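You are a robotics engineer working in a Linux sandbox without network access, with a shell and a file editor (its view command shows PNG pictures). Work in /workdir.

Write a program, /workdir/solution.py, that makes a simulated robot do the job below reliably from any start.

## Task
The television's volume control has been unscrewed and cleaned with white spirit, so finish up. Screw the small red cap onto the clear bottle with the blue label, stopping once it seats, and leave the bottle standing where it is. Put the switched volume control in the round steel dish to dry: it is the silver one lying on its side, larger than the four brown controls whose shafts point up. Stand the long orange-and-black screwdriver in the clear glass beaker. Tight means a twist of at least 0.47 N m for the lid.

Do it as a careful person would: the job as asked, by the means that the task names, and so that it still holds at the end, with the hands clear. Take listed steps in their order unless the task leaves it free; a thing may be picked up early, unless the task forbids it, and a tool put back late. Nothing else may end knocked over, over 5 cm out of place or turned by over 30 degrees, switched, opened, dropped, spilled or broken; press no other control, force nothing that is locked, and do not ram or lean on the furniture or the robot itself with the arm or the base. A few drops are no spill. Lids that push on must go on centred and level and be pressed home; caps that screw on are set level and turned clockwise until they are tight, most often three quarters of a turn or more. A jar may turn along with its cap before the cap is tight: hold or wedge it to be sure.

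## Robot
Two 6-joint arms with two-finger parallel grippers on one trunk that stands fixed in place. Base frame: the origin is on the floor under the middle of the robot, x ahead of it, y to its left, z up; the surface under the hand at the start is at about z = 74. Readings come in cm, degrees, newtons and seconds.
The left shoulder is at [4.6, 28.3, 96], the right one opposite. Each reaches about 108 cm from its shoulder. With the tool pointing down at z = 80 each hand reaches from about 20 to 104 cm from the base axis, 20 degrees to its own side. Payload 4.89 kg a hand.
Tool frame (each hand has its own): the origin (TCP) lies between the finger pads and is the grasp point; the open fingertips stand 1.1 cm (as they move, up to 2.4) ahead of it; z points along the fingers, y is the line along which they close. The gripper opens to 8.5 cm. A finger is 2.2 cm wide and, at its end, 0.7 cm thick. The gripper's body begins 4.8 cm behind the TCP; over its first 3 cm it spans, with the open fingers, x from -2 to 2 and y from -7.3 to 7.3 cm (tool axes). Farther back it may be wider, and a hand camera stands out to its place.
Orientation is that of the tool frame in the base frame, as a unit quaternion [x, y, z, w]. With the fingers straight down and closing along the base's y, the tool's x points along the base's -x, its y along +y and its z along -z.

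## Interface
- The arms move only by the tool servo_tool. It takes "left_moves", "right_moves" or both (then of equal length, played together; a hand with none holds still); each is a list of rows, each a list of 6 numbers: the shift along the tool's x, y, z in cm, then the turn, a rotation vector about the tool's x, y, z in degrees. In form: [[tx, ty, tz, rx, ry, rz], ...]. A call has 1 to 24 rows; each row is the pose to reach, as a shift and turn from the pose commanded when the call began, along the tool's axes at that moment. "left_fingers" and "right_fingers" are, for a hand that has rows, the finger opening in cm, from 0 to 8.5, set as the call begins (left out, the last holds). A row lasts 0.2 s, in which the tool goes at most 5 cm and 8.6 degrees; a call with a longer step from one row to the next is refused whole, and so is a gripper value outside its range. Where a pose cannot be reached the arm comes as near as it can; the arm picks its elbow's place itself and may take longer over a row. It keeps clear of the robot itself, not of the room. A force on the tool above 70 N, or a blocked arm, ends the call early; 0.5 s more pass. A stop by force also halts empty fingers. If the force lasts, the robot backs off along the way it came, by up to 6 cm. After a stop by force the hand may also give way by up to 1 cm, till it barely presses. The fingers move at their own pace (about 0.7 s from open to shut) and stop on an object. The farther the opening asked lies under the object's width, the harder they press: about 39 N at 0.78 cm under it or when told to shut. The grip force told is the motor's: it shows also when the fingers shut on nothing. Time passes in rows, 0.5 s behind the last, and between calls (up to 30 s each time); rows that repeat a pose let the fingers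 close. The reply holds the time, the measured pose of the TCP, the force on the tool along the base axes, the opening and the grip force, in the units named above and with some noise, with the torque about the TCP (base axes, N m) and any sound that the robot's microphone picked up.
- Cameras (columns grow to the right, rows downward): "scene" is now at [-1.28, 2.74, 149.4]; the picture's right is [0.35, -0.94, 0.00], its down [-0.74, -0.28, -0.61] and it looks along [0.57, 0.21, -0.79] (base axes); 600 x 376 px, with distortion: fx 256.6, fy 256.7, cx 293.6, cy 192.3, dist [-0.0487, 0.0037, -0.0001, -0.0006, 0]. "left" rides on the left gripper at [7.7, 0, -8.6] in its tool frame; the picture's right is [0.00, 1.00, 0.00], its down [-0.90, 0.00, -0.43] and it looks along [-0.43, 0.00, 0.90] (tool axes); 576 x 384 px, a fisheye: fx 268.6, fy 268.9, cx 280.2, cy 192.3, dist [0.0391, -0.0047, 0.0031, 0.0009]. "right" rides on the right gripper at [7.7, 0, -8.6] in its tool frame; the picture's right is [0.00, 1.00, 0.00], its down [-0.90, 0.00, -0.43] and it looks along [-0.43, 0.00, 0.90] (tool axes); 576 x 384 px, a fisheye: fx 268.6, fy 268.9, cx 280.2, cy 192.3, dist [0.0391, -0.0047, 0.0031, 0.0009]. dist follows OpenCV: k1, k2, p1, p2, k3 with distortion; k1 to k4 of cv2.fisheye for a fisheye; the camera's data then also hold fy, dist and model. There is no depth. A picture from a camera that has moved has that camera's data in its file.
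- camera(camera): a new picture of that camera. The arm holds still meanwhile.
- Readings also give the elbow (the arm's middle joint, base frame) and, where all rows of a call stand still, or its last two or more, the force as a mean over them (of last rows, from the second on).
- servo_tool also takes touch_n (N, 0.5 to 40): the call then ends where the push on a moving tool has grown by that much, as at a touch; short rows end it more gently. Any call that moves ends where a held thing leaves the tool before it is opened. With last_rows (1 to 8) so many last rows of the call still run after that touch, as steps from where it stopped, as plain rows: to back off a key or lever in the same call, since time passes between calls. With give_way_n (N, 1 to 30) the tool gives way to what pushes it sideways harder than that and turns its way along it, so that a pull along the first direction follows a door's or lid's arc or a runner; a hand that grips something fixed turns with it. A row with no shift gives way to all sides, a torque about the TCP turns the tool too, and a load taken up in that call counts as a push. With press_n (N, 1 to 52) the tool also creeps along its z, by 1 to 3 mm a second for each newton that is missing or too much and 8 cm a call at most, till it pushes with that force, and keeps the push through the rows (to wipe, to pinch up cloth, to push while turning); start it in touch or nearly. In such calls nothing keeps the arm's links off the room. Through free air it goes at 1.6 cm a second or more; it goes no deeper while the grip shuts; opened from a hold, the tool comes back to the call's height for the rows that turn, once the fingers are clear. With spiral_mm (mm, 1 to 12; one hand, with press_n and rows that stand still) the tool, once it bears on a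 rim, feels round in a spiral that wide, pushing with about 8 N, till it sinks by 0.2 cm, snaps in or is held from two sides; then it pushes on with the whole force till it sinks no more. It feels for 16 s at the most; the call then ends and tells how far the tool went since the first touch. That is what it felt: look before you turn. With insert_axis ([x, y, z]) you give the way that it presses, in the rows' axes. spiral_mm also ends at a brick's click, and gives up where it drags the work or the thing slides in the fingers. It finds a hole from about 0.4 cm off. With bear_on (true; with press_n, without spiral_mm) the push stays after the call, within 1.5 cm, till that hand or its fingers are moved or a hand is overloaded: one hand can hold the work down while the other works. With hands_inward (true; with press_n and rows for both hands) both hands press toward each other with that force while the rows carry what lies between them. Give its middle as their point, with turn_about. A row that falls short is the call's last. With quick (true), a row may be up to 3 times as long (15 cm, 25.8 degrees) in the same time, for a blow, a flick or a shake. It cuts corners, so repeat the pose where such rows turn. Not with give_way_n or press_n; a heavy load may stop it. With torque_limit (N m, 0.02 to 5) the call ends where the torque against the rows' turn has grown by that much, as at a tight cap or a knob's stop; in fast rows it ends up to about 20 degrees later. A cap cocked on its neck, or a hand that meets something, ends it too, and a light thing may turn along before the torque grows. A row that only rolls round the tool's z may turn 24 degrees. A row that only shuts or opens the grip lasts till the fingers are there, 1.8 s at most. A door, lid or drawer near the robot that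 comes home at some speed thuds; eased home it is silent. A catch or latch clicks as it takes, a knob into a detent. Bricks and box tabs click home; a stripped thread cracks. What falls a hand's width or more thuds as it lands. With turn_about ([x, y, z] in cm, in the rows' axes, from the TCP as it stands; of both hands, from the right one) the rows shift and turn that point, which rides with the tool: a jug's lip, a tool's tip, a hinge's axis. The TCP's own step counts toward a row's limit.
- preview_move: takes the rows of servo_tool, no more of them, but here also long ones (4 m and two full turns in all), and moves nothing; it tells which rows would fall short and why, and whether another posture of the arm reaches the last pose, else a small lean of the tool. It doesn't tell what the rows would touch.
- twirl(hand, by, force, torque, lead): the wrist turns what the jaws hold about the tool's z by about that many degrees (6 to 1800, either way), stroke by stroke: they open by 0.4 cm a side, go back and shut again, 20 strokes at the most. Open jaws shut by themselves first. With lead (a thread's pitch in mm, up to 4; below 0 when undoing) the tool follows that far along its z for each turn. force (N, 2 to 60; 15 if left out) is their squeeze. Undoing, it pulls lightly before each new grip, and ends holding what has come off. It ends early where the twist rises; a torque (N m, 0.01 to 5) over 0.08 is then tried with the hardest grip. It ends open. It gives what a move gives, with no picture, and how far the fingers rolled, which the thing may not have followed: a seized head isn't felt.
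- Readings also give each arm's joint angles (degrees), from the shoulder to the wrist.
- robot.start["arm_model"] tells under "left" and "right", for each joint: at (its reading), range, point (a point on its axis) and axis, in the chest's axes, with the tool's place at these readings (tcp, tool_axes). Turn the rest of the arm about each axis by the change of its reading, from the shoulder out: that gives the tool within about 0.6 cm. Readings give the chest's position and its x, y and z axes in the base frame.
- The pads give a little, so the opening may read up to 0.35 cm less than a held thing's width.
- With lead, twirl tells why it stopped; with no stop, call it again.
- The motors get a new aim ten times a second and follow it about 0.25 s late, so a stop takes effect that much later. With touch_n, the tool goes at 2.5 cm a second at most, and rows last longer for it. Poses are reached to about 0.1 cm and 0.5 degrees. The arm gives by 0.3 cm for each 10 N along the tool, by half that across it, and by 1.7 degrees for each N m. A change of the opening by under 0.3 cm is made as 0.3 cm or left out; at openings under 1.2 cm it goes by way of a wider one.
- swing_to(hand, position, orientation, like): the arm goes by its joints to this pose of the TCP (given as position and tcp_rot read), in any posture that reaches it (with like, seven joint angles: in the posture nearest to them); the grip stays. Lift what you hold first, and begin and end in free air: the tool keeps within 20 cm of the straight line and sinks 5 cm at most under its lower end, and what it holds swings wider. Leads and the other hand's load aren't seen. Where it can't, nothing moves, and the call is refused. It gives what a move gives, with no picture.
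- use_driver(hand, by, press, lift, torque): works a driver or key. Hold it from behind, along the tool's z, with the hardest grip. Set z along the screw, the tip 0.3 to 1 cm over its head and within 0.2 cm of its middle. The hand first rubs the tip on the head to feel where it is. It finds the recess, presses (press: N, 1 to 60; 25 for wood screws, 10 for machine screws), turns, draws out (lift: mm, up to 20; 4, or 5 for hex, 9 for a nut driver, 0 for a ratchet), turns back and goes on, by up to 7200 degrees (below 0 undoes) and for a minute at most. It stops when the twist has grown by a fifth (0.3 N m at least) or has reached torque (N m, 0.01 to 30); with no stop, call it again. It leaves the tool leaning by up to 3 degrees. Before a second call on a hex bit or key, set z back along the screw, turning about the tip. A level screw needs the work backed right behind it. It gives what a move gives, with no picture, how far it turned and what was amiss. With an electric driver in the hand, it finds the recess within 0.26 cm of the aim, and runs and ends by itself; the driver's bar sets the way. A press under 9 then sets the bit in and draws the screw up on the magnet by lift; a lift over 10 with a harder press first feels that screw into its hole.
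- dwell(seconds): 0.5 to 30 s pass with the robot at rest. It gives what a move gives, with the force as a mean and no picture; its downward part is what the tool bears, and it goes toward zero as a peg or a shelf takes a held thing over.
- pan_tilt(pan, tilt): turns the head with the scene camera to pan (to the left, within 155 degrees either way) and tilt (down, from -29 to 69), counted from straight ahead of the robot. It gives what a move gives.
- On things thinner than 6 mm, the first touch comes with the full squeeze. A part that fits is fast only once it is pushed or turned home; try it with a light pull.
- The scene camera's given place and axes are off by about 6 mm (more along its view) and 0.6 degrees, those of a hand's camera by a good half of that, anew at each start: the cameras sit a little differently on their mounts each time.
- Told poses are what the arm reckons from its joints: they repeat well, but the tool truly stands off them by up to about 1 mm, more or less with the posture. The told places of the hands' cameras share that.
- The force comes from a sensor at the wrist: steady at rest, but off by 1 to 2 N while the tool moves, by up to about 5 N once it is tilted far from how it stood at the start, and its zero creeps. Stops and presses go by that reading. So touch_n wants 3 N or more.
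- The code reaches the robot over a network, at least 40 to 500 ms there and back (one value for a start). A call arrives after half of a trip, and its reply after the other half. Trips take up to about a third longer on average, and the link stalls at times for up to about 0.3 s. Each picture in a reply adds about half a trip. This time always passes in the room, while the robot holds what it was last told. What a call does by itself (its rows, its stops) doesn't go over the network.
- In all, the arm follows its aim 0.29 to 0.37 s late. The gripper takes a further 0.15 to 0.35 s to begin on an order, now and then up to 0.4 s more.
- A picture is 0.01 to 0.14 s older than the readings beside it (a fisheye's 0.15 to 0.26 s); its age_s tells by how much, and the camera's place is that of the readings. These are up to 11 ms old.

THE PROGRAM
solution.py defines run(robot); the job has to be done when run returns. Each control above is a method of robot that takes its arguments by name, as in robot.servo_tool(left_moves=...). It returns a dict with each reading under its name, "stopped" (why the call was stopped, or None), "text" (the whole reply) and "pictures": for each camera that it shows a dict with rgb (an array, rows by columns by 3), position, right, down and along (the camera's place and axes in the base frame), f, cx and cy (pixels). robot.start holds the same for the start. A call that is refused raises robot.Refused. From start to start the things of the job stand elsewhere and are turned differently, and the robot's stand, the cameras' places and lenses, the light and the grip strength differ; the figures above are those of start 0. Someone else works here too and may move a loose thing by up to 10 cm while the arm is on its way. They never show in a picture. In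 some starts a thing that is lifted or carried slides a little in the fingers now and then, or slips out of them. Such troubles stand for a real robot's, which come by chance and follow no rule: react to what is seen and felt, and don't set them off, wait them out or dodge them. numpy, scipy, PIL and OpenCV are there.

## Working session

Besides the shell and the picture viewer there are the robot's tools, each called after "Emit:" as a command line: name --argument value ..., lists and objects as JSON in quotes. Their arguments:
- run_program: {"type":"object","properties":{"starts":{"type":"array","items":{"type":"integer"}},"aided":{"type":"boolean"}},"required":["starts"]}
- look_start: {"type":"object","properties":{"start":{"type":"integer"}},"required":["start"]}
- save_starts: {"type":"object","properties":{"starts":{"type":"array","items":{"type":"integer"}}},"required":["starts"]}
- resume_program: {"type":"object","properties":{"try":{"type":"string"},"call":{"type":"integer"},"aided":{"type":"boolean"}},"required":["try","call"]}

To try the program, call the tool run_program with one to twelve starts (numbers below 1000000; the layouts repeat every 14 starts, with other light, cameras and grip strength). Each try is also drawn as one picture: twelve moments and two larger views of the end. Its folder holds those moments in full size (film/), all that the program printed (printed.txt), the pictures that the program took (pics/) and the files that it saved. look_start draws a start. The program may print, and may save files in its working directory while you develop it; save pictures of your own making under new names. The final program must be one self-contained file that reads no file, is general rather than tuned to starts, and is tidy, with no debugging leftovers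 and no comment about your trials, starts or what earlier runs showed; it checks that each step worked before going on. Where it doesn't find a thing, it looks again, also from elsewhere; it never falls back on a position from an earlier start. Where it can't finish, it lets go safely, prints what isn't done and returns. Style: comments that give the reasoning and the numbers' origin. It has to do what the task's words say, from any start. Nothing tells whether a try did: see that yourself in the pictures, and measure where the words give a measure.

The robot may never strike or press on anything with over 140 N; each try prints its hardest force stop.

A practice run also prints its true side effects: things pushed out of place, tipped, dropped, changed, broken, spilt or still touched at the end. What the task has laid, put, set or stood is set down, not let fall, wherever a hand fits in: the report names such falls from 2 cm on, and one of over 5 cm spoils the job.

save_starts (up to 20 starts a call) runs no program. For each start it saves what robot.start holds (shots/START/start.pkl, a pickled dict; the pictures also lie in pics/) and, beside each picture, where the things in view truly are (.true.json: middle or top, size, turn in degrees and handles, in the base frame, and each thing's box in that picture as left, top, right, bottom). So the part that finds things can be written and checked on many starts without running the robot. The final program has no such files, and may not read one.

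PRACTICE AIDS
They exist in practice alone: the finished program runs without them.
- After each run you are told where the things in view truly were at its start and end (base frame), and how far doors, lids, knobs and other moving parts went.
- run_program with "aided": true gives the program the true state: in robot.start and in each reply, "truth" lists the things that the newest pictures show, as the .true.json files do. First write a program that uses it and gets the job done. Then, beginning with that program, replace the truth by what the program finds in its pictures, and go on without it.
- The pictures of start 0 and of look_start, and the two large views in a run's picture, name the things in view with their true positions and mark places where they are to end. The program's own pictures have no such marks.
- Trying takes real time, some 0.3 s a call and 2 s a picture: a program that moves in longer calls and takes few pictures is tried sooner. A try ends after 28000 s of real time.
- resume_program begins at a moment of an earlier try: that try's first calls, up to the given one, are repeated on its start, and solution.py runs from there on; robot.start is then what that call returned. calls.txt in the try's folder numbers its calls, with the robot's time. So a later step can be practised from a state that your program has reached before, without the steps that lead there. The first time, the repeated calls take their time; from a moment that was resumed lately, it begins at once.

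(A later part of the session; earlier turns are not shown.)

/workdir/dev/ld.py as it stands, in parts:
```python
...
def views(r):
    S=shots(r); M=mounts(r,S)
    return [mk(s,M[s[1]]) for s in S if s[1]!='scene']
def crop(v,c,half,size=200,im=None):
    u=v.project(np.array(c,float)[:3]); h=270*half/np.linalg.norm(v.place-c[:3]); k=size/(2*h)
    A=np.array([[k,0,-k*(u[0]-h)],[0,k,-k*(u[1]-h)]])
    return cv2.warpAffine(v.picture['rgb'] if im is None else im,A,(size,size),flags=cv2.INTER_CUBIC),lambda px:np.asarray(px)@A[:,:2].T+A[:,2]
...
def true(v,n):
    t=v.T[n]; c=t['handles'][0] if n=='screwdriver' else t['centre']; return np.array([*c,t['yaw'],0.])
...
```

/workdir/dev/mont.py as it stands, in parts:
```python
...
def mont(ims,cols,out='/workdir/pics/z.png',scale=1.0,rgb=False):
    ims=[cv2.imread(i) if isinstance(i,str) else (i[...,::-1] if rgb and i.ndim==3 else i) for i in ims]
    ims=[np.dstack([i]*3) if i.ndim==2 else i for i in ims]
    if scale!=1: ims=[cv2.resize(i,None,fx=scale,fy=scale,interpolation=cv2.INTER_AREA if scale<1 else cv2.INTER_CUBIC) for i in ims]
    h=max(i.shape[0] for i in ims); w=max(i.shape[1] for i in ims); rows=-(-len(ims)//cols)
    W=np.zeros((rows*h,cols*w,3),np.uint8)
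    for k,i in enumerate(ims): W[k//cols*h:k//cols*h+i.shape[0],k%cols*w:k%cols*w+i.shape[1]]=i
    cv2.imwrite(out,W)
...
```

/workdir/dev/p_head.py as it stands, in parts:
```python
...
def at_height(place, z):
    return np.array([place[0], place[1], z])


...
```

View /workdir/runs/013_start1/film.png

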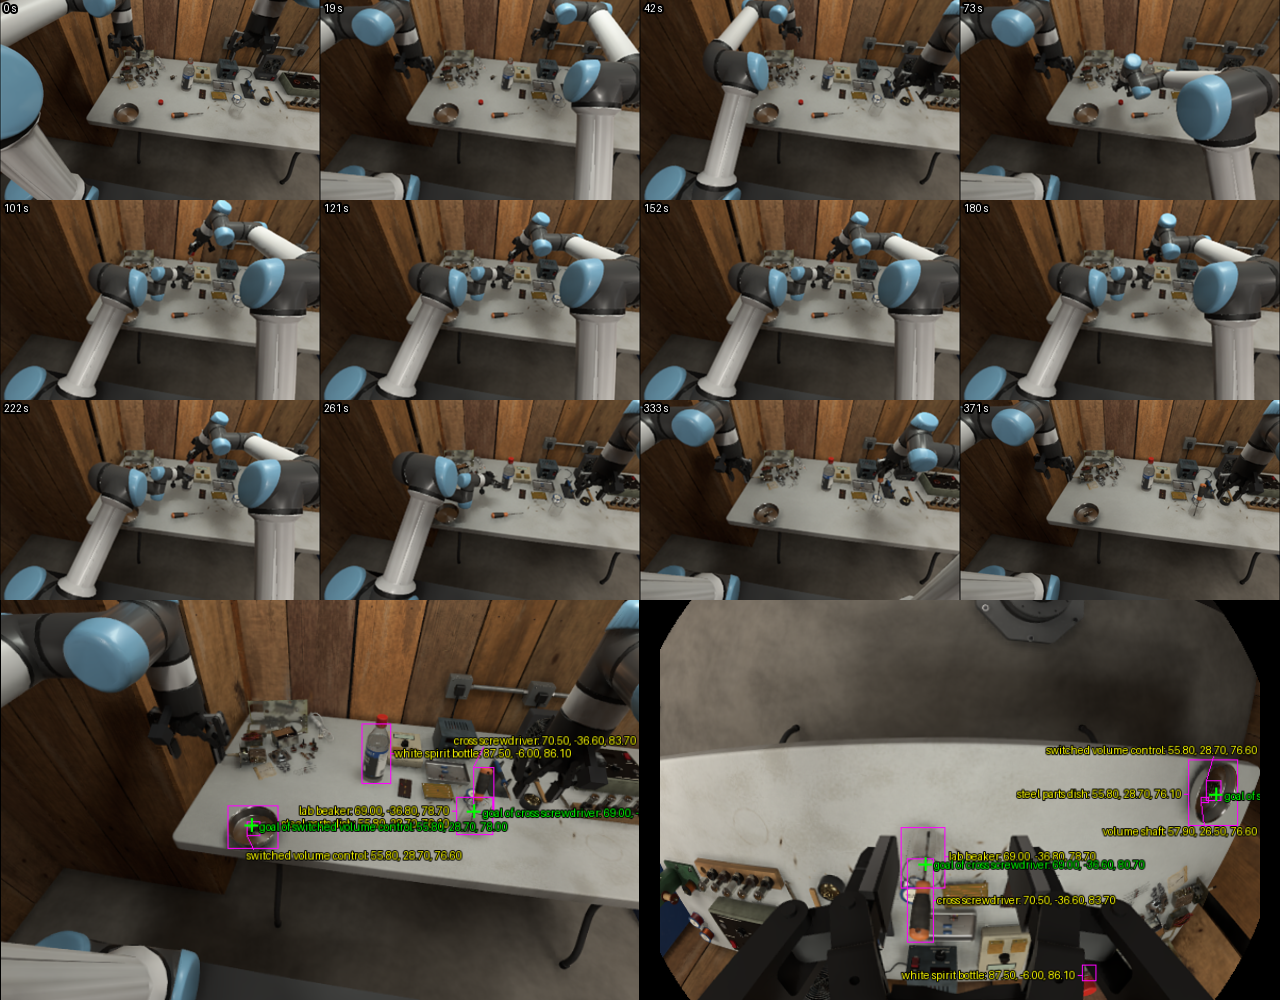

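```bash
cd /workdir; grep -n "(14, 0.06" runs/013_start1/log.txt | cut -c1-1500; grep -n -A22 "t: 120.8" runs/013_start1/log.txt | head -5; sed -n 60,75p runs/013_start1/calls.txt | cut -c1-250
```

```text
70: 246.9       (14, 0.06, 99.59) (28, 0.06, 99.6) (42, 0.06, 99.58) (56, 0.07, 99.56) (70, 0.12, 99.57) ('twist', 0.03) (84, 0.05, 99.43) (98, 0.05, 99.42) (112, 0.05, 99.4) (126, 0.05, 99.4) (140, 0.05, 99.38) ('twist', -0.03) (154, -0.0, 99.38) (168, -0.0, 99.35) (182, 0.01, 99.36) (196, 0.02, 99.33) (210, 0.02, 99.33) ('twist', -0.03) (224, 0.0, 99.4) (238, 0.03, 99.38) (252, 0.36, 99.38) (259, 0.54, 99.38) (261, 0.61, 99.37) (263, 0.61, 99.37) (265, 0.71, 99.38) ('twist', 0.6)
51: 120.8       t: 120.8
52-left_position: [87.01, -5.49, 86.5]
53-left_tcp_rot: [0.324, 0.779, -0.208, 0.495]
54-left_force: [2.2, 3.3, -3.2]
55-left_mean force: [2.29, 3.48, -3.1]
60 130.5 s servo_tool
61 132.6 s servo_tool
62 134.8 s servo_tool
63 136.9 s servo_tool
64 138.2 s dwell
65 139.6 s dwell
66 142.2 s servo_tool
67 143.4 s dwell
68 144.8 s dwell
69 146.7 s servo_tool
70 147.9 s servo_tool
71 149.2 s dwell
72 150.5 s dwell
73 152.4 s servo_tool
74 153.7 s dwell
75 155.0 s dwell
```

Emit:
run_program --starts '[42,44,45,46,47,48,49]' --aided true

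```text
start 42: the program ran to its end; ended at 1118 s after 588 calls; force stops 0; side effects: none; picture: runs/014_start42/film.png
truly, at the start (base frame, cm): white spirit bottle middle [87.2, -12.2, 86.1], turned 24.0 degrees; switched volume control middle [79.4, 8.9, 75.2], turned -129.0 degrees; steel parts dish middle [62.7, 25.1, 76.1], turned -175.0 degrees; cross screwdriver middle [57.9, -10.6, 75.5], turned 96.0 degrees; lab beaker middle [73.8, -13.6, 78.7], turned 88.0 degrees; lid middle [70.0, 5.0, 75.1], turned -90.0 degrees
truly, at the end (base frame, cm): white spirit bottle middle [87.2, -12.3, 86.1], turned 25.0 degrees; switched volume control middle [62.9, 25.1, 76.6], turned -131.0 degrees; steel parts dish middle [62.7, 25.1, 76.1], turned -175.0 degrees; cross screwdriver middle [57.6, -10.4, 75.5], turned 95.0 degrees; lab beaker middle [73.8, -13.6, 78.7], turned 88.0 degrees
truly, parts that move: soldering station switch turns from 0 (shut) to 24 (open) degrees: -0 at the start, -0 to -0 on the way, -0 at the end; volume shaft turns from 0 (shut) to 300 (open) degrees: 0 at the start, 0 to 0 on the way, 0 at the end; meter range dial turns from 0 (shut) to 180 (open) degrees: 0 at the start, 0 to 0 on the way, 0 at the end; temperature dial turns from 0 (shut) to 270 (open) degrees: 0 at the start, 0 to 0 on the way, 0 at the end; black tuning shaft turns from 0 (shut) to 270 (open) degrees: -0 at the start, -0 to -0 on the way, -0 at the end; nylon tuning sleeve turns from 0 (shut) to 300 (open) degrees: -0 at the start, -0 to -0 on the way, -0 at the end; 1M control shaft turns from 0 (shut) to 280 (open) degrees: 0 at the start, 0 to 0 on the way, 0 at the end; 50K control shaft turns from 0 (shut) to 280 (open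) degrees: 0 at the start, 0 to 0 on the way, 0 at the end
Trouble: the beaker's floor was not met.
Trouble: the beaker's floor was not met.
Trouble: the beaker's floor was not met.
Trouble: the beaker's floor was not met.
Trouble: the beaker's floor was not met.
Not done: the screwdriver is not in the beaker, since the beaker's floor was not met.
1117.6 end cpu 55 pics 114

start 44: the program ran to its end; ended at 461 s after 243 calls; force stops 0; side effects: switch pot tipped; picture: runs/014_start44/film.png
truly, at the start (base frame, cm): white spirit bottle middle [88.9, -3.3, 86.1], turned -51.0 degrees; switched volume control middle [103.2, 8.8, 75.2], turned 82.0 degrees; steel parts dish middle [56.1, 38.5, 76.1], turned -86.0 degrees; cross screwdriver middle [57.0, 7.2, 75.5], turned 153.0 degrees; lab beaker middle [73.1, 1.7, 78.7], turned -162.0 degrees; lid middle [70.0, 10.0, 75.1], turned -90.0 degrees
truly, at the end (base frame, cm): white spirit bottle middle [88.9, -3.4, 86.1], turned -52.0 degrees; switched volume control middle [56.0, 38.6, 76.5], turned -79.0 degrees; steel parts dish middle [56.1, 38.5, 76.1], turned -86.0 degrees; cross screwdriver middle [74.4, 2.2, 83.6], turned -158.0 degrees; lab beaker middle [73.1, 1.7, 78.7], turned -162.0 degrees; volume shaft middle [55.9, 35.6, 76.8], turned to 0.1 degrees (shut 0.0, open 300.0)
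truly, parts that move: soldering station switch turns from 0 (shut) to 24 (open) degrees: -0 at the start, -0 to -0 on the way, -0 at the end; meter range dial turns from 0 (shut) to 180 (open) degrees: 0 at the start, 0 to 0 on the way, 0 at the end; temperature dial turns from 0 (shut) to 270 (open) degrees: 0 at the start, 0 to 0 on the way, 0 at the end; nylon tuning sleeve turns from 0 (shut) to 300 (open) degrees: -0 at the start, -0 to -0 on the way, -0 at the end; channel shaft turns from 0 (shut) to 330 (open) degrees: 0 at the start, 0 to 0 on the way, 0 at the end; 500R control shaft turns from 0 (shut) to 280 (open) degrees: 0 at the start, 0 to 0 on the way, 0 at the end; 1M control shaft turns from 0 (shut) to 280 (open) degrees: 0 at the start, 0 to 0 on the way, 0 at the end; volume shaft turns from 0 (shut) to 300 (open) degrees: 0 at the start, 0 to 0.7 on the way, 0.1 at the end
Trouble: the control slipped out of the fingers.
Trouble: the screwdriver slipped out of the fingers.
 460.7 end cpu 35 pics 40

start 45: the program ran to its end; ended at 1135 s after 560 calls; force stops 0; side effects: none; picture: runs/014_start45/film.png
truly, at the start (base frame, cm): white spirit bottle middle [80.7, -6.5, 86.1], turned 136.0 degrees; switched volume control middle [95.4, -5.0, 75.2], turned 0.0 degrees; steel parts dish middle [59.5, 16.6, 76.1], turned -127.0 degrees; cross screwdriver middle [53.9, -15.7, 75.5], turned 42.0 degrees; lab beaker middle [66.2, -38.8, 78.7], turned 158.0 degrees; lid middle [65.0, 0.0, 75.1], turned -90.0 degrees
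truly, at the end (base frame, cm): white spirit bottle middle [80.7, -6.6, 86.1], turned 135.0 degrees; switched volume control middle [59.5, 16.2, 76.6], turned 15.0 degrees; steel parts dish middle [59.5, 16.6, 76.1], turned -127.0 degrees; cross screwdriver middle [52.5, -21.5, 75.5], turned 37.0 degrees; lab beaker middle [66.1, -38.8, 78.7], turned 158.0 degrees
truly, parts that move: soldering station switch turns from 0 (shut) to 24 (open) degrees: -0 at the start, -0 to -0 on the way, -0 at the end; meter range dial turns from 0 (shut) to 180 (open) degrees: 0 at the start, 0 to 0 on the way, 0 at the end; temperature dial turns from 0 (shut) to 270 (open) degrees: 0 at the start, 0 to 0 on the way, 0 at the end; volume shaft turns from 0 (shut) to 300 (open) degrees: 0 at the start, 0 to 0 on the way, 0 at the end; nylon tuning sleeve turns from 0 (shut) to 300 (open) degrees: -0 at the start, -0 to -0 on the way, -0 at the end; black tuning shaft turns from 0 (shut) to 270 (open) degrees: -0 at the start, -0 to -0 on the way, -0 at the end; 1M control shaft turns from 0 (shut) to 280 (open) degrees: 0 at the start, 0 to 0 on the way, 0 at the end; 50K control shaft turns from 0 (shut) to 280 (open) degrees: 0 at the start, 0 to 0 on the way, 0 at the end
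Trouble: the beaker's floor was not met.
Trouble: the beaker's floor was not met.
Trouble: the screwdriver slipped out of the fingers.
Trouble: the beaker's floor was not met.
Trouble: the beaker's floor was not met.
Not done: the screwdriver is not in the beaker, since the beaker's floor was not met.
1135.4 end cpu 56 pics 105

start 46: the program ran to its end; ended at 549 s after 271 calls; force stops 0; side effects: none; picture: runs/014_start46/film.png
truly, at the start (base frame, cm): white spirit bottle middle [88.5, -15.8, 86.1], turned 179.0 degrees; switched volume control middle [98.4, 0.5, 75.2], turned -108.0 degrees; steel parts dish middle [59.6, 27.1, 76.1], turned 91.0 degrees; cross screwdriver middle [68.3, -18.2, 75.5], turned 177.0 degrees; lab beaker middle [63.9, -32.1, 78.7], turned -126.0 degrees
truly, at the end (base frame, cm): white spirit bottle middle [88.7, -15.8, 86.1], turned -180.0 degrees; switched volume control middle [98.4, 0.5, 75.2], turned -108.0 degrees; steel parts dish middle [59.6, 27.1, 76.1], turned 91.0 degrees; cross screwdriver middle [68.3, -18.2, 75.5], turned 177.0 degrees; lab beaker middle [63.9, -32.1, 78.7], turned -126.0 degrees; orange-white-red resistor middle [85.7, 7.7, 74.2], turned -62.0 degrees; brown-black-brown resistor middle [86.6, 8.4, 74.2], turned -60.0 degrees; brown-red-red resistor middle [87.5, 8.5, 74.2], turned -60.0 degrees; red-red-brown resistor middle [88.4, 8.8, 74.2], turned -62.0 degrees; small snap bushing middle [85.1, 15.8, 74.3], turned -90.0 degrees; small snap bushing middle [86.5, 14.7, 74.3], turned -90.0 degrees; small electrolytic capacitor middle [90.8, 7.7, 74.3], turned -55.0 degrees; small electrolytic capacitor middle [91.6, 8.7, 74.3], turned -56.0 degrees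; large snap bushing middle [86.6, 17.3, 74.3], turned -90.0 degrees; large snap bushing middle [88.6, 15.6, 74.3], turned -90.0 degrees; large snap bushing middle [89.9, 17.0, 74.5], turned -90.0 degrees
truly, parts that move: soldering station switch turns from 0 (shut) to 24 (open) degrees: -0 at the start, -0 to -0 on the way, -0 at the end; temperature dial turns from 0 (shut) to 270 (open) degrees: 0 at the start, 0 to 0 on the way, 0 at the end; meter range dial turns from 0 (shut) to 180 (open) degrees: 0 at the start, 0 to 0 on the way, 0 at the end; black tuning shaft turns from 0 (shut) to 270 (open) degrees: -0 at the start, -0 to -0 on the way, -0 at the end; nylon tuning sleeve turns from 0 (shut) to 300 (open) degrees: -0 at the start, -0 to -0 on the way, -0 at the end; 50K control shaft turns from 0 (shut) to 280 (open) degrees: 0 at the start, 0 to 0 on the way, 0 at the end; channel shaft turns from 0 (shut) to 330 (open) degrees: 0 at the start, 0 to 0 on the way, 0 at the end; 250K control shaft turns from 0 (shut) to 280 (open) degrees: 0 at the start, 0 to 0 on the way, 0 at the end
Trouble: the cap slipped out of the fingers.
Trouble: the bottle is not in the left hand.
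Trouble: the bottle is not in the left hand.
Trouble: the bottle is not in the left hand.
Trouble: the bottle is not in the left hand.
Not done: the cap is not screwed on, since the bottle is not in the left hand.
n.py", line 1516, in g
    try: r=f(self,*a,**k)
           ~^^^^^^^^^^^^^
  File "solution.py", line 1178, in let_go
    self.travel(arm, raised(arm.held.source, HOVER))
    ~~~~~~~~~~~^^^^^^^^^^^^^^^^^^^^^^^^^^^^^^^^^^^^^
  File "solution.py", line 1002, in travel
    arm.follow(between(way, *((2.5, 5.0) if arm.held else (4.5, 7.4))), **options)
    ~~~~~~~~~~^^^^^^^^^^^^^^^^^^^^^^^^^^^^^^^^^^^^^^^^^^^^^^^^^^^^^^^^^^^^^^^^^^^^
  File "solution.py", line 298, in follow
    raise Trouble(f"the {self.held.name} slipped out of the fingers")
<run_path>.Trouble: the cap slipped out of the fingers

 548.8 end cpu 52 pics 66

start 47: the program ran to its end; ended at 338 s after 178 calls; force stops 0; side effects: none; picture: runs/014_start47/film.png
truly, at the start (base frame, cm): white spirit bottle middle [95.2, -1.9, 86.1], turned 151.0 degrees; switched volume control middle [84.8, -0.8, 75.2], turned 95.0 degrees; steel parts dish middle [58.6, 28.0, 76.1], turned -179.0 degrees; cross screwdriver middle [57.0, -14.8, 75.5], turned 47.0 degrees; lab beaker middle [72.0, -34.4, 78.7], turned 26.0 degrees; lid middle [70.0, 5.0, 75.1], turned -90.0 degrees
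truly, at the end (base frame, cm): white spirit bottle middle [95.1, -2.1, 86.1], turned 150.0 degrees; switched volume control middle [58.7, 27.8, 76.6], turned 94.0 degrees; steel parts dish middle [58.6, 28.0, 76.1], turned -179.0 degrees; cross screwdriver middle [73.7, -34.3, 83.7], turned 178.0 degrees; lab beaker middle [72.0, -34.4, 78.7], turned 26.0 degrees
truly, parts that move: soldering station switch turns from 0 (shut) to 24 (open) degrees: -0 at the start, -0 to -0 on the way, -0 at the end; meter range dial turns from 0 (shut) to 180 (open) degrees: 0 at the start, 0 to 0 on the way, 0 at the end; temperature dial turns from 0 (shut) to 270 (open) degrees: 0 at the start, 0 to 0 on the way, 0 at the end; volume shaft turns from 0 (shut) to 300 (open) degrees: 0 at the start, 0 to 0 on the way, -0 at the end; black tuning shaft turns from 0 (shut) to 270 (open) degrees: -0 at the start, -0 to -0 on the way, -0 at the end; nylon tuning sleeve turns from 0 (shut) to 300 (open) degrees: -0 at the start, -0 to -0 on the way, -0 at the end; 50K control shaft turns from 0 (shut) to 280 (open) degrees: 0 at the start, 0 to 0 on the way, 0 at the end; channel shaft turns from 0 (shut) to 330 (open) degrees: 0 at the start, 0 to 0 on the way, 0 at the end
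 338.3 end cpu 17 pics 22

start 48: the program ran to its end; ended at 385 s after 215 calls; force stops 0; side effects: switch pot tipped; picture: runs/014_start48/film.png
truly, at the start (base frame, cm): white spirit bottle middle [80.7, -7.1, 86.1], turned -72.0 degrees; switched volume control middle [92.2, 1.1, 75.2], turned 3.0 degrees; steel parts dish middle [57.4, 30.4, 76.1], turned 74.0 degrees; cross screwdriver middle [57.8, -29.4, 75.5], turned 120.0 degrees; lab beaker middle [53.6, -5.6, 78.7], turned 129.0 degrees
truly, at the end (base frame, cm): white spirit bottle middle [80.7, -7.2, 86.1], turned -72.0 degrees; switched volume control middle [58.7, 28.7, 76.5], turned -173.0 degrees; steel parts dish middle [57.4, 30.4, 76.1], turned 74.0 degrees; cross screwdriver middle [55.2, -4.4, 83.9], turned -157.0 degrees; lab beaker middle [53.6, -5.6, 78.7], turned 129.0 degrees; volume shaft middle [55.8, 28.9, 76.8], turned to 0.1 degrees (shut 0.0, open 300.0)
truly, parts that move: meter range dial turns from 0 (shut) to 180 (open) degrees: 0 at the start, 0 to 0 on the way, 0 at the end; temperature dial turns from 0 (shut) to 270 (open) degrees: 0 at the start, 0 to 0 on the way, 0 at the end; soldering station switch turns from 0 (shut) to 24 (open) degrees: -0 at the start, -0 to -0 on the way, -0 at the end; black tuning shaft turns from 0 (shut) to 270 (open) degrees: -0 at the start, -0 to -0 on the way, -0 at the end; nylon tuning sleeve turns from 0 (shut) to 300 (open) degrees: -0 at the start, -0 to -0 on the way, -0 at the end; volume shaft turns from 0 (shut) to 300 (open) degrees: 0 at the start, 0 to 2.2 on the way, 0.1 at the end; 1M control shaft turns from 0 (shut) to 280 (open) degrees: 0 at the start, 0 to 0 on the way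, 0 at the end; 50K control shaft turns from 0 (shut) to 280 (open) degrees: 0 at the start, 0 to 0 on the way, 0 at the end
Trouble: the control slipped out of the fingers.
 384.6 end cpu 28 pics 32

start 49: the program ran to its end; ended at 373 s after 213 calls; force stops 0; side effects: none; picture: runs/014_start49/film.png
truly, at the start (base frame, cm): white spirit bottle middle [84.9, -9.0, 86.1], turned -12.0 degrees; switched volume control middle [79.8, 5.6, 75.2], turned 35.0 degrees; steel parts dish middle [67.4, 31.4, 76.1], turned 103.0 degrees; cross screwdriver middle [54.7, -22.6, 75.5], turned -71.0 degrees; lab beaker middle [69.8, -11.8, 78.7], turned -162.0 degrees
truly, at the end (base frame, cm): white spirit bottle middle [84.9, -9.1, 86.1], turned -11.0 degrees; switched volume control middle [67.6, 31.4, 76.6], turned 154.0 degrees; steel parts dish middle [67.4, 31.4, 76.1], turned 103.0 degrees; cross screwdriver middle [71.1, -11.0, 83.7], turned -175.0 degrees; lab beaker middle [69.8, -11.7, 78.7], turned -162.0 degrees; volume shaft middle [64.7, 32.1, 76.6], turned to 0.0 degrees (shut 0.0, open 300.0)
truly, parts that move: soldering station switch turns from 0 (shut) to 24 (open) degrees: -0 at the start, -0 to -0 on the way, -0 at the end; meter range dial turns from 0 (shut) to 180 (open) degrees: 0 at the start, 0 to 0 on the way, 0 at the end; temperature dial turns from 0 (shut) to 270 (open) degrees: 0 at the start, 0 to 0 on the way, 0 at the end; volume shaft turns from 0 (shut) to 300 (open) degrees: 0 at the start, 0 to 0 on the way, 0 at the end; black tuning shaft turns from 0 (shut) to 270 (open) degrees: -0 at the start, -0 to -0 on the way, -0 at the end; nylon tuning sleeve turns from 0 (shut) to 300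 (open) degrees: -0 at the start, -0 to -0 on the way, -0 at the end; 1M control shaft turns from 0 (shut) to 280 (open) degrees: 0 at the start, 0 to 0 on the way, 0 at the end; 50K control shaft turns from 0 (shut) to 280 (open) degrees: 0 at the start, 0 to 0 on the way, 0 at the end
Trouble: the cap has not been seen.
 373.1 end cpu 30 pics 32
```

```bash
cd /workdir; awk '/stand_screwdriver/{f=1} f' runs/014_start42/log.txt | cut -c1-200 | head -60
```

```text
 261.6 > stand_screwdriver
 261.6 > pick_up screwdriver
 266.6   pic17 right [ 58.6 -17.2  87.2 -84.4 -40.1]
 266.6   find beaker [ 73.8 -13.3  83.3   0.   90. ] err [0.  0.3 4.6]
 266.6       ('reach over the beaker', 2.5) ('reach over the beaker', 2.5) ('reach over the beaker', 2.5) ('reach over the beaker', 2.5) ('reach over the beaker', 2.5) ('reach over the beaker', 2.5) (
 266.6   find screwdriver [ 58.4 -16.2  75.5 455.6  -4.3] err [-0.09 -0.04  0.  ] -0 truepitch 0.0
 266.6       [0.47, 0.0, 0.41, 0.92]
 275.3    right [ 58.41 -17.05  76.76 -84.45 -40.17] F [ 0.4  0.1 -0.3] gap 3.35 40.9  []
 284.9       ('reach over the beaker', 2.5)
 284.9 > watch
 289.8   pic18 left [ 70.    4.2 105.8 -77.4  50.4]
 289.8   find beaker [ 73.9 -13.1  83.3   0.   90. ] err [0.1 0.5 4.6]
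 289.8       [0.51, 0.35]
 291.1   pic19 right [ 76.1 -12.9 102.5  12.5  33.5]
 291.1   refit [ 77.  -12.6 101.3 552.5 -77.6] err [-0.07  0.11 -0.04] 1 truepitch -73.2
 291.1       ('refit', [0.45, 0.41, 0.51, 0.53, 0.32, 0.46, 0.51, 0.43, 0.47])
 291.1 > insert
 299.6    right [ 74.3  -13.06  91.09  12.49  33.56] F [ 0.6  0.4 -1.2] gap 3.35 40.5 stopped in row 7 (right hand): the force on the tool changed by as much as was a []
 300.6   pic20 left [ 70.    4.2 105.8 -77.4  50.4]
 300.6   find beaker NONE
 300.6       [0.38, 0.34]
 303.2       ('floor', 0.02)
 308.5       ('reach over the beaker', 2.5)
 308.5 > watch
 313.4   pic21 left [ 70.1   4.4 105.6 -77.1  49.8]
 313.4   find beaker [ 73.9 -13.   83.3   0.   90. ] err [0.1 0.6 4.6]
 313.4       [0.5, 0.39]
 314.6   pic22 right [ 76.2 -12.6 102.6  12.4  34. ]
 314.6   refit [ 77.2 -12.3 101.3 552.4 -78.2] err [-0.02  0.07 -0.12] 0 truepitch -74.0
 314.6       ('refit', [0.56, 0.37, 0.42, 0.55, 0.35, 0.39, 0.53, 0.45, 0.36])
 314.6 > insert
 323.2    right [ 74.27 -12.94  91.1   12.43  33.9 ] F [ 1.  -0.5 -1.7] gap 3.35 40.8 stopped in row 8 (right hand): the force on the tool changed by as much as was a []
 324.2   pic23 left [ 70.1   4.4 105.6 -77.1  49.8]
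 324.2   find beaker NONE
 324.2       [0.4, 0.34]
 326.9       ('floor', -0.04)
 332.1       ('reach over the beaker', 2.5)
 332.1 > watch
 336.9   pic24 left [ 70.1   4.6 105.8 -77.1  50.5]
 336.9   find beaker [ 73.8 -13.   83.3   0.   90. ] err [0.  0.6 4.6]
 336.9       [0.51, 0.35]
 338.2   pic25 right [ 76.2 -12.6 102.6  12.5  33.9]
 338.2   refit [ 77.1 -12.3 101.4 552.6 -78. ] err [-0.06  0.13 -0.11] 1 truepitch -73.5
 338.2       ('refit', [0.51, 0.37, 0.4, 0.5, 0.37, 0.35, 0.48, 0.4, 0.34])
 338.2 > insert
 346.8    right [ 74.09 -13.01  91.1   12.76  33.78] F [ 0.5 -0.5 -1.6] gap 3.35 40.6 stopped in row 7 (right hand): the force on the tool changed by as much as was a []
 347.9   pic26 left [ 70.1   4.6 105.8 -77.1  50.5]
 347.9   find beaker NONE
 347.9       [0.43, 0.36]
 350.4       ('floor', -0.01)
 355.6       ('reach over the beaker', 2.5)
 355.6 > watch
 360.6   pic27 left [ 69.9   4.5 105.6 -77.3  50. ]
 360.6   find beaker [ 73.8 -13.   83.3   0.   90. ] err [0.  0.6 4.6]
 360.6       [0.5, 0.38]
 361.9   pic28 right [ 76.1 -12.6 102.6  12.8  34. ]
 361.9   refit [ 77.  -12.3 101.2 552.8 -78. ] err [-0.07  0.09 -0.29] 1 truepitch -73.5
 361.9       ('refit', [0.54, 0.45, 0.5, 0.57, 0.39, 0.48, 0.57, 0.43, 0.36])
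 361.9 > insert
 370.6    right [ 74.18 -12.91  91.08  12.93  33.8 ] F [ 1.1 -0.4 -2. ] gap 3.35 40.8 stopped in row 8 (right hand): the force on the tool changed by as much as was a []
```

```bash
cd /workdir; awk '/stand_screwdriver/{f=1} f' runs/014_start45/log.txt | cut -c1-200 | head -48
```

```text
 302.7 > stand_screwdriver
 302.7 > pick_up screwdriver
 309.2   pic17 right [  49.   -20.2   87.2 -137.6  -40. ]
 309.2   find screwdriver [ 49.8 -19.6  75.5  41.9  -4.3] err [ 0.08 -0.14  0.  ] -0 truepitch 0.0
 309.2       ('reach over the beaker', 2.5) ('reach over the beaker', 2.5) ('reach over the beaker', 2.5) ('reach over the beaker', 2.5) ('reach over the beaker', -inf) ('reach over the beaker', 2.5) 
 315.6    right [  49.15  -20.2    78.44 -138.03  -40.02] F [ 1.1  0.6 -0.5] gap 5.4 0.0 stopped in row 11 (right hand): the force on the tool changed by as much as was  []
 320.3 TRUTH moved screwdriver [53.9, -15.7, 75.5] [53.3, -21.8, 75.5]
 320.3   pic18 right [  49.2  -20.2   87.2 -138.   -40.1]
 320.3   find screwdriver NONE
 320.3       ('reach over the beaker', 2.5) ('reach over the beaker', 2.5) ('reach over the beaker', 2.5) ('reach over the beaker', 2.5) ('reach over the beaker', 2.5) ('reach over the beaker', 2.43) 
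 320.3 > locate screwdriver
 327.3   pic19 right [ 52.4 -19.2  96.5  11.   -0.5]
 327.3   find screwdriver [ 48.8 -25.5  75.5  39.   -4.3] err [-0.19 -0.1   0.  ] -1 truepitch 0.0
 327.3       [0.36, 0.0, 0.89, 0.31]
 335.0   pic20 right [  48.3  -25.9   87.2 -141.   -30.2]
 335.0   find beaker [ 66.2 -39.1  83.3   0.   90. ] err [ 0.  -0.3  4.6]
 335.0       ('reach over the beaker', 2.5) ('grip the screwdriver', 2.2) [0.64, 0.35]
 335.0   find screwdriver [ 49.  -25.5  75.5 399.3  -4.3] err [ 0.02 -0.1   0.  ] -1 truepitch 0.0
 335.0       [0.55, 0.0, 0.36, 0.91]
 344.2    right [  48.47  -25.85   76.81 -140.67  -30.05] F [ 0.7 -0.1 -0.5] gap 3.35 36.3  []
 355.0       ('reach over the beaker', 2.5)
 355.0 > watch
 360.6   pic21 left [ 69.3 -21.4 105.7 -99.9  50. ]
 360.6   find beaker [ 66.1 -38.9  83.3   0.   90. ] err [-0.1 -0.1  4.6]
 360.6       [0.53, 0.44]
 362.1   pic22 right [ 68.4 -39.6 102.3 -10.   43.5]
 362.1   refit [ 69.4 -39.7 101.1 529.9 -77.9] err [ 0.02  0.04 -0.06] -2 truepitch -73.4
 362.1       ('refit', [0.56, 0.54, 0.51, 0.52, 0.51, 0.53, 0.46, 0.48, 0.49])
 362.1 > insert
 371.0    right [ 66.29 -38.93  91.01 -10.14  43.96] F [ 0.3 -0.7 -0.5] gap 3.27 33.8 stopped in row 7 (right hand): the force on the tool changed by as much as was a []
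 372.1   pic23 left [ 69.3 -21.4 105.7 -99.9  50. ]
 372.1   find beaker NONE
 372.1       [0.45, 0.41]
 374.9       ('floor', -0.03)
 380.9       ('reach over the beaker', 2.5)
 380.9 > watch
 386.5   pic24 left [ 69.1 -21.2 105.8 -99.7  50.2]
 386.5   find beaker [ 66.1 -38.9  83.3   0.   90. ] err [-0.1 -0.1  4.6]
 386.5       [0.53, 0.44]
 387.9   pic25 right [ 68.2 -39.4 102.5 -10.   43.4]
 387.9   refit [ 69.3 -39.5 101.4 529.9 -77.9] err [ 0.07  0.04 -0.02] -1 truepitch -73.4
 387.9       ('refit', [0.47, 0.48, 0.47, 0.5, 0.5, 0.52, 0.46, 0.45, 0.49])
 387.9 > insert
 396.6    right [ 66.39 -39.05  91.    -9.88  43.71] F [ 0.3 -0.9  0. ] gap 3.27 33.6 stopped in row 7 (right hand): the force on the tool changed by as much as was a []
 397.8   pic26 left [ 69.1 -21.2 105.8 -99.7  50.2]
 397.8   find beaker NONE
 397.8       [0.45, 0.44]
 400.5       ('floor', 0.04)
```

```bash
cd /workdir/dev; cat mont.py; cat > t21.py <<'E'
from ld import *
ims=[]
for r,ids in (('014_start42',(18,20)),('014_start45',(21,23)),('013_start1',(18,20)),('014_start47',(18,20))):
    V=views(r)
    for i in ids:
        v=V[i]; b=true(v,'beaker'); im,f=crop(v,at_height(b,83),11,380)
        ims.append(im)
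mont(ims,4)
E
python t21.py
```

```text
import sys,cv2,numpy as np
def mont(ims,cols,out='/workdir/pics/z.png',scale=1.0,rgb=False):
    ims=[cv2.imread(i) if isinstance(i,str) else (i[...,::-1] if rgb and i.ndim==3 else i) for i in ims]
    ims=[np.dstack([i]*3) if i.ndim==2 else i for i in ims]
    if scale!=1: ims=[cv2.resize(i,None,fx=scale,fy=scale,interpolation=cv2.INTER_AREA if scale<1 else cv2.INTER_CUBIC) for i in ims]
    h=max(i.shape[0] for i in ims); w=max(i.shape[1] for i in ims); rows=-(-len(ims)//cols)
    W=np.zeros((rows*h,cols*w,3),np.uint8)
    for k,i in enumerate(ims): W[k//cols*h:k//cols*h+i.shape[0],k%cols*w:k%cols*w+i.shape[1]]=i
    cv2.imwrite(out,W)
if __name__=='__main__': mont(sys.argv[3:],int(sys.argv[1]),scale=float(sys.argv[2]))
```

View /workdir/pics/z.png

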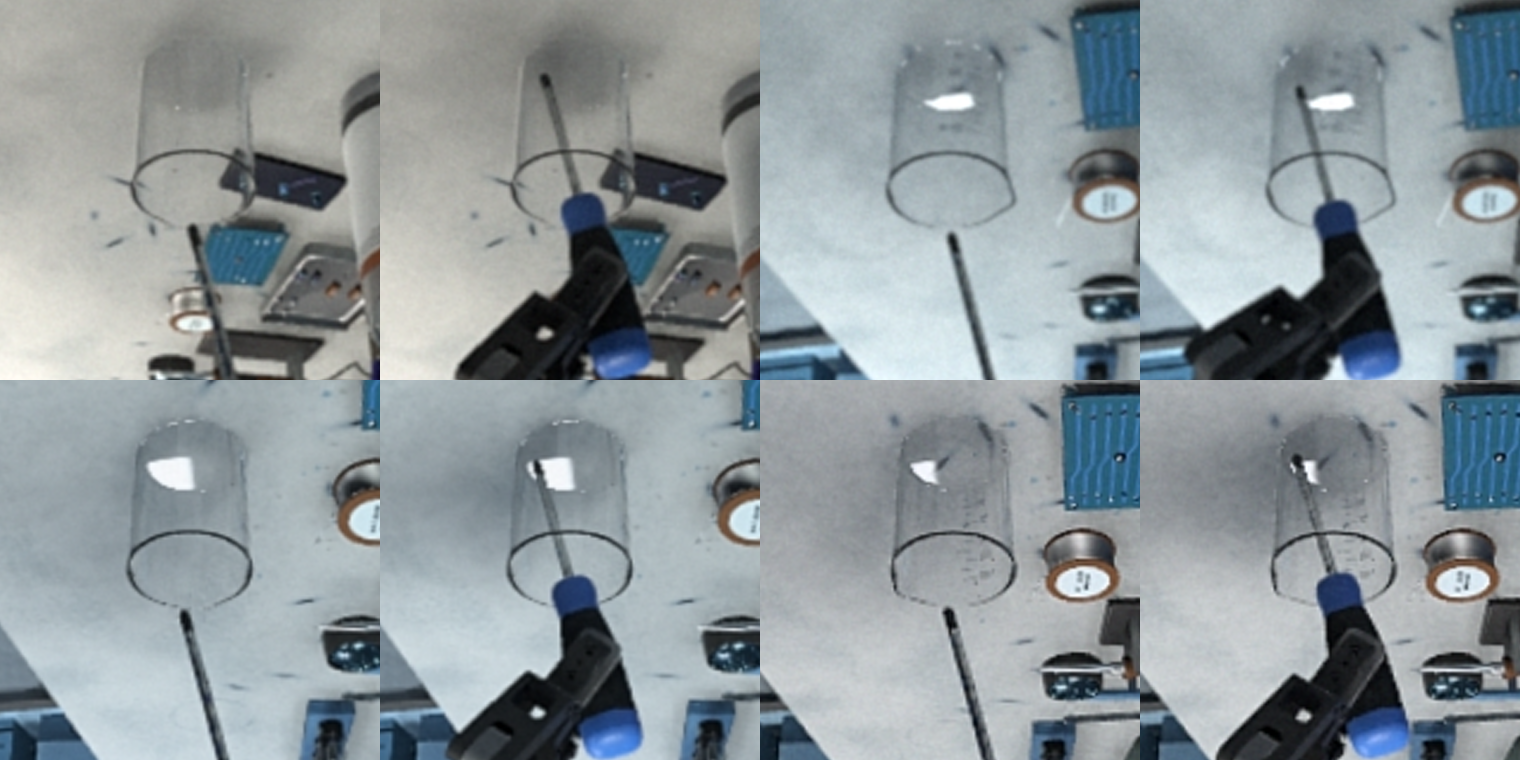

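```bash
cd /workdir; awk '/pick_up cap/{f=1} f' runs/014_start46/log.txt | cut -c1-170 | head -75
```

```text
  60.4 > pick_up cap
  65.3   pic9 right [69.5 -0.4 87.1 22.8 24.9]
  65.3   find cap [69.9 -0.  75.1  0.  90. ] err [-0.13 -0.04  0.  ]
  65.3       ('grip the cap', 2.5) [0.89, 0.5]
  74.2    right [69.61 -0.13 76.79 23.3  24.9 ] F [-0.3  0.2  0.5] gap 3.44 31.7  []
  76.3    right [69.54 -0.2  87.2  23.26 24.75] F [-0.4  0.7 -0.9] gap 0.0 22.5 stopped in row 7 (right hand): the held thing left the tool; the commanded pose  []
  76.3 TROUBLE the cap slipped out of the fingers
  76.3 > let_go
  79.8 > survey
  83.3   pic10 right [ 51.  -34.1 104.  -20.2 -22.1]
  87.2   pic11 right [ 65.  -50.  107.9 -20.1  -0.3]
  91.8   pic12 right [ 65.  -18.  108.  -19.8   0.2]
  96.0   pic13 right [ 86.9 -28.1 108.  -15.1  10. ]
 103.5   pic14 left [ 53.   10.  104.  -19.8 -22. ]
 107.3   pic15 left [ 60.   23.  108.  -20.1   0.1]
 111.6   pic16 left [ 77.1  -2.  108.  -29.7  -0.3]
 115.5   pic17 left [ 91.1  14.  106.  -30.2  15.1]
 115.5   find bottle [ 88.4 -16.   98.3   0.   90. ] err [-0.1 -0.2 12.2]
 115.5       [0.24, 0.05]
 115.5   find dish [59.4 27.2 78.2  0.  90. ] err [-0.2  0.1  2.1]
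 115.5       [0.78, 0.29]
 115.5   find beaker [ 63.8 -32.4  83.3   0.   90. ] err [-0.1 -0.3  4.6]
 115.5       [0.62, 0.28]
 115.5   find cap [ 75.2   5.6  75.7 230.2   0. ] err [-0.26 -0.12  0.62]
 115.5       [0.67, 0.71]
 115.5   find screwdriver [ 73.7 -18.5  75.5 176.7  -4.3] err [-0.24  0.01  0.  ] -0 truepitch 0.0
 115.5       [0.34, 0.14, 0.78, 0.3]
 115.5   find control [ 98.1   0.2  75.2 252.    0. ] err [-0.29 -0.31  0.  ] 0
 115.5       [(0.48, 0.53), (0.04, 0.12)]
 126.3       ('turn the cap', 2.0)
 126.3 > pick_up cap
 131.3   pic18 right [74.9  5.4 87.1 25.3 24.9]
 131.3   find cap [75.6  5.7 75.1  0.  90. ] err [0.1  0.05 0.  ]
 131.3       ('grip the cap', 2.5) [0.96, 0]
 134.7   pic19 right [75.3  5.6 87.2 25.4 25.1]
 134.7   find cap [75.6  5.7 75.1  0.  90. ] err [0.09 0.03 0.  ]
 134.7       ('grip the cap', 2.5) [0.97, 0]
 143.4    right [75.3   5.62 76.74 25.35 24.77] F [0.1 0.6 0.3] gap 3.36 31.5  []
 145.9 > hold_bottle
 152.0   pic20 right [ 88.1 -16.2 104.   43.5  25. ]
 152.0   neck [ 88.4 -15.9  98.3   0.   90. ] err [-0.09 -0.05 12.2 ] [ 88.41 -15.85]
 152.0       0.7 0.35
 157.8   pic21 right [ 88.1 -16.3 104.   43.5  25. ]
 157.8   neck [ 88.4 -15.8  98.3   0.   90. ] err [-0.09 -0.05 12.2 ] [ 88.41 -15.85]
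 157.8       ('hold the bottle', 2.5) 0.75 0.39
 164.7    left [ 87.99 -15.49  86.55 -45.04  64.81] F [-0.5 -0.8  2.5] gap 7.2 5.6  []
 164.7 > set_cap
 166.0   pic22 right [ 88.1 -16.3 104.   43.5  25. ]
 166.0   neck [ 88.5 -15.8  98.3   0.   90. ] err [-0.04 -0.03 12.1 ] [ 88.46 -15.83]
 166.0       0.77 0.4
 166.0   refit [ 88.4 -16.  102.3  43.5  93.2] err [ 0.15  0.14 -0.11]
 166.0       ('refit', [0.9])
 171.0   pic23 right [ 88.2 -16.1 102.   43.5  22.1]
 171.0   neck [ 91.1 -13.2  98.3   0.   90. ] err [ 2.6   2.62 12.2 ] [ 91.1  -13.18]
 171.0       0.88 0.54
 171.0 TROUBLE the bottle is not in the left hand
 171.0 > let_go
 174.7    left [ 87.99 -15.48  86.51 -45.13  64.79] F [ 1.  -1.2  1.4] gap 8.48 0.1  []
 192.3    right [75.3   5.63 76.79 25.34 24.66] F [ 0.1  0.5 -0.1] gap 3.36 31.7 stopped in row 7 (right hand): the force on the tool changed by as much as was a []
 194.3    right [75.3   5.63 76.79 25.34 24.66] F [-0.2  0.9 -0.3] gap 5.08 0.0  []
 200.7 > survey
 204.2   pic24 right [ 51.  -22.  103.9  20.2 -22.1]
 208.2   pic25 right [ 64.9 -38.1 108.   19.8   0.1]
 212.7 TRUTH moved cap [88.3, -16.0, 100.3] [75.5, 5.7, 75.1]
 212.7   pic26 right [ 65.1  -6.  107.9  19.8   0.1]
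 216.8   pic27 right [ 87.  -16.  108.   25.1   9.6]
 224.2   pic28 left [ 53.   22.  104.   20.1 -21.9]
 227.9   pic29 left [ 60.  35. 108.  20.   0.]
 232.2   pic30 left [ 77.   10.  108.   10.2  -0. ]
 236.2   pic31 left [ 91.1  26.  106.    9.8  14.9]
 236.2   find bottle [ 88.4 -16.   98.3   0.   90. ] err [-0.1 -0.2 12.2]
 236.2       [0.21, 0.06]
 236.2   find dish [59.4 27.  78.2  0.  90. ] err [-0.2 -0.1  2.1]
 236.2       [0.74, 0.32]
 236.2   find beaker [ 64.  -32.   83.3   0.   90. ] err [0.1 0.1 4.6]
```

```bash
cd /workdir; for r in 44 48; do echo == $r; awk '/dry_control/{f=1} /stand_screwdriver/{f=0} f' runs/014_start$r/log.txt | grep -v "pic[0-9]* .*survey" | cut -c1-170 | grep -v "find dish\|find beaker\|find screwdriver\|find bottle" | head -42; done
```

```text
== 44
 235.1 > dry_control
 235.1 > pick_up control
 241.1   pic14 left [101.7   9.1  87.3 -17.5  29.8]
 241.1   find control [102.8   9.   75.2  80.6   0. ] err [-0.42  0.19  0.  ] -1
 241.1       ('grip the control', -0.31) [(0.23, 0.46), (0.08, 0.25)]
 250.7    left [102.16   8.92  77.09  -9.29  30.11] F [ 0.2 -0.3  6.2] gap 4.17 35.1  []
 255.3    left [89.31 17.11 87.55 -9.38 30.13] F [ 1.6 -0.8  1.9] gap 0.0 11.9 stopped in row 8 (left hand): the held thing left the tool; the commanded pose i ['heard: t
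 255.3       ('reach into the dish', 1.55)
 255.3 TROUBLE the control slipped out of the fingers
 255.3 > let_go
 259.1 > survey
 262.5   pic15 right [ 51.  -34.  104.  -20.1 -21.8]
 266.2   pic16 right [ 65.  -50.  107.9 -20.   -0.5]
 270.5   pic17 right [ 65.  -18.  107.9 -19.7   0.3]
 274.4   pic18 right [ 87.  -28.1 108.  -15.3   9.8]
 282.5   pic19 left [ 52.9  10.  104.  -19.7 -22.1]
 286.0   pic20 left [ 60.1  23.  108.  -20.1  -0.2]
 290.1   pic21 left [ 77.   -2.  108.  -29.8  -0.1]
 293.8   pic22 left [ 91.1  13.9 106.  -30.2  15.2]
 293.8       [0.43, 0.14]
 293.8       [0.76, 0.31]
 293.8       [0.71, 0.32]
 293.8       [0.32, 0.09, 0.77, 0.35]
 293.8   find control [ 78.8  13.4  75.2  99.7 180. ] err [-0.46  0.01  0.1 ] 180
 293.8       [(0.51, 0.54), (0.13, 0.27)]
 305.6 > dry_control
 305.6 > pick_up control
 310.3   pic23 left [ 78.8  13.7  86.9 -80.2  -0. ]
 310.3       ('grip the control', 2.34) [0.43, 0.36]
 310.3   find control [ 79.1  13.5  75.2  94.  180. ] err [-0.23  0.11  0.1 ] 174
 310.3       [(0.34, 0.37), (0.03, 0.4)]
 319.8    left [ 79.08  13.72  76.67 -86.27  -0.08] F [-0.2 -0.4  1.1] gap 3.85 36.8  []
 327.4   pic24 left [ 56.2  38.8  88.6 -85.8  -0.2]
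 327.4       ('reach into the dish', 1.92) [0.45, 0.2]
 334.4    left [ 55.93  38.87  78.06 -85.79  -0.32] F [-0.6 -0.4  1. ] gap 3.85 37.1 stopped in row 7 (left hand): the force on the tool changed by as much as was as []
 336.4    left [ 55.93  38.86  78.06 -85.79  -0.32] F [-0.9 -0.5  0.3] gap 5.6 0.0  []
 340.1   pic25 left [ 56.2  38.9  88.6 -85.8   0.3]
 340.1       ('reach into the dish', 1.92) ('in dish', 0.47) [0.65, 0.16]
 340.1 > let_go
== 48
 223.4 > dry_control
 223.4 > pick_up control
 228.9   pic14 left [91.7  2.  87.   2.3 10. ]
 228.9   find control [92.2  1.3 75.2  2.9  0. ] err [-0.   0.2  0. ] -0
 228.9       ('grip the control', 2.3) [(0.59, 0.65), (0.03, 0.23)]
 233.4   pic15 left [ 91.8   1.3  87.3 -12.3  10.1]
 233.4   find control [92.2  1.4 75.2  2.9  0. ] err [0.02 0.26 0.  ] -0
 233.4       ('grip the control', 1.68) [(0.53, 0.59), (0.06, 0.33)]
 242.4    left [ 91.71   1.44  76.75 -11.88  10.05] F [ 0.3 -0.3  1.1] gap 3.6 31.8  []
 244.0    left [ 91.87   1.37  84.17 -12.3   10.  ] F [ 0.5 -0.1  0.2] gap 0.0 25.1 stopped in row 6 (left hand): the held thing left the tool; the commanded pose i []
 244.0 TROUBLE the control slipped out of the fingers
 244.0 > let_go
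 248.8 > survey
 252.6   pic16 right [ 51. -34. 104. -20. -22.]
 256.0   pic17 right [ 65.  -50.  108.  -20.1   0.1]
 260.0   pic18 right [ 64.9 -18.  108.1 -20.   -0.2]
 263.6   pic19 right [ 87.  -27.9 108.  -14.9  10. ]
 270.5   pic20 left [ 53.   10.  104.1 -19.8 -21.9]
 273.8   pic21 left [ 60.   23.  108.  -19.9   0.1]
 277.7   pic22 left [ 77.   -2.  107.9 -30.1  -0.2]
 282.0   pic23 left [ 90.9  13.9 106.  -30.1  15. ]
 282.0       [0.29, 0.12]
 282.0       [0.73, 0.36]
 282.0       [0.7, 0.26]
 282.0       [0.36, 0.15, 0.37, 0.77]
 282.0   find control [ 85.8   1.4  75.2 345.2 180. ] err [-0.1   0.23  0.1 ] 177
 282.0       [(0.43, 0.46), (0.06, 0.16)]
 293.1 > dry_control
 293.1 > pick_up control
 299.7   pic24 left [  86.1    1.9   87.2 -104.7   20.4]
 299.7   find control [ 86.    1.6  75.2 349.8 180. ] err [0.08 0.38 0.1 ] -178
 299.7       ('grip the control', 0.39) [(0.49, 0.57), (0.03, 0.19)]
 308.5    left [ 86.33   2.05  77.3  -99.91  20.  ] F [ 1.6  0.2 10.3] gap 4.08 31.2  []
 316.4   pic25 left [  57.9   31.1   89.1 -100.5   19.9]
 316.4       ('reach into the dish', 2.02) [0.62, 0.25]
 322.5    left [  57.97   31.05   79.33 -100.39   20.37] F [-0.6 -0.8  2. ] gap 3.64 31.1 stopped in row 5 (left hand): the force on the tool changed by as much as was as
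 324.5    left [  57.97   31.05   79.34 -100.39   20.37] F [-0.9 -0.7  0.4] gap 5.36 0.0  []
 327.7 TRUTH moved control [57.4, 30.1, 87.2] [58.7, 28.7, 76.5]
 327.7   pic26 left [  57.8   31.    89.1 -100.4   19.8]
 327.7       ('reach into the dish', 2.02) ('in dish', 0.5) [0.64, 0.16]
 327.7 > let_go
```

```bash
cd /workdir; grep -n "find cap" -A1 runs/014_start49/log.txt | cut -c1-170; cd dev; cat > t22.py <<'E'
from ld import *
ims=[]
V=views('014_start46')
for i in (9,18,19,22,23):
    v=V[i]; b=true(v,'cap'); im,f=crop(v,b,3.5 if i<20 else 6,300); ims.append(im)
V=views('014_start49')
for i in range(8):
    v=V[i]
    if 'cap' in v.T:
        b=true(v,'cap'); im,f=crop(v,b,6,300); ims.append(im)
mont(ims,5,rgb=True)
print(V[7].T['cap'],V[7].T['control'])
E
python t22.py
```

```text
16:  32.8   find cap NONE
17-  32.8       [0.55, 0.54] [0.23, 0.27]
--
43:  86.7   find cap [69.8  0.1 75.1  0.  90. ] err [-0.15  0.07  0.  ]
44-  86.7       [0.57, 0.56]
--
54: 102.6   find cap [69.9 -0.  75.1  0.  90. ] err [-0.1  -0.02  0.  ]
55- 102.6       [0.84, 0.62]
{'name': 'lid', 'centre': [70.0, 0.0, 75.1], 'size': [3.5, 3.5, 2.2], 'yaw': -90.0, 'tilt': 0, 'foot_top_z': [74.0, 76.2]} {'name': 'switched volume control', 'centre': [79.8, 5.6, 75.2], 'size': [4.0, 3.6, 2.4], 'yaw': 35.0, 'tilt': 0, 'foot_top_z': [74.0, 76.4]}
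```

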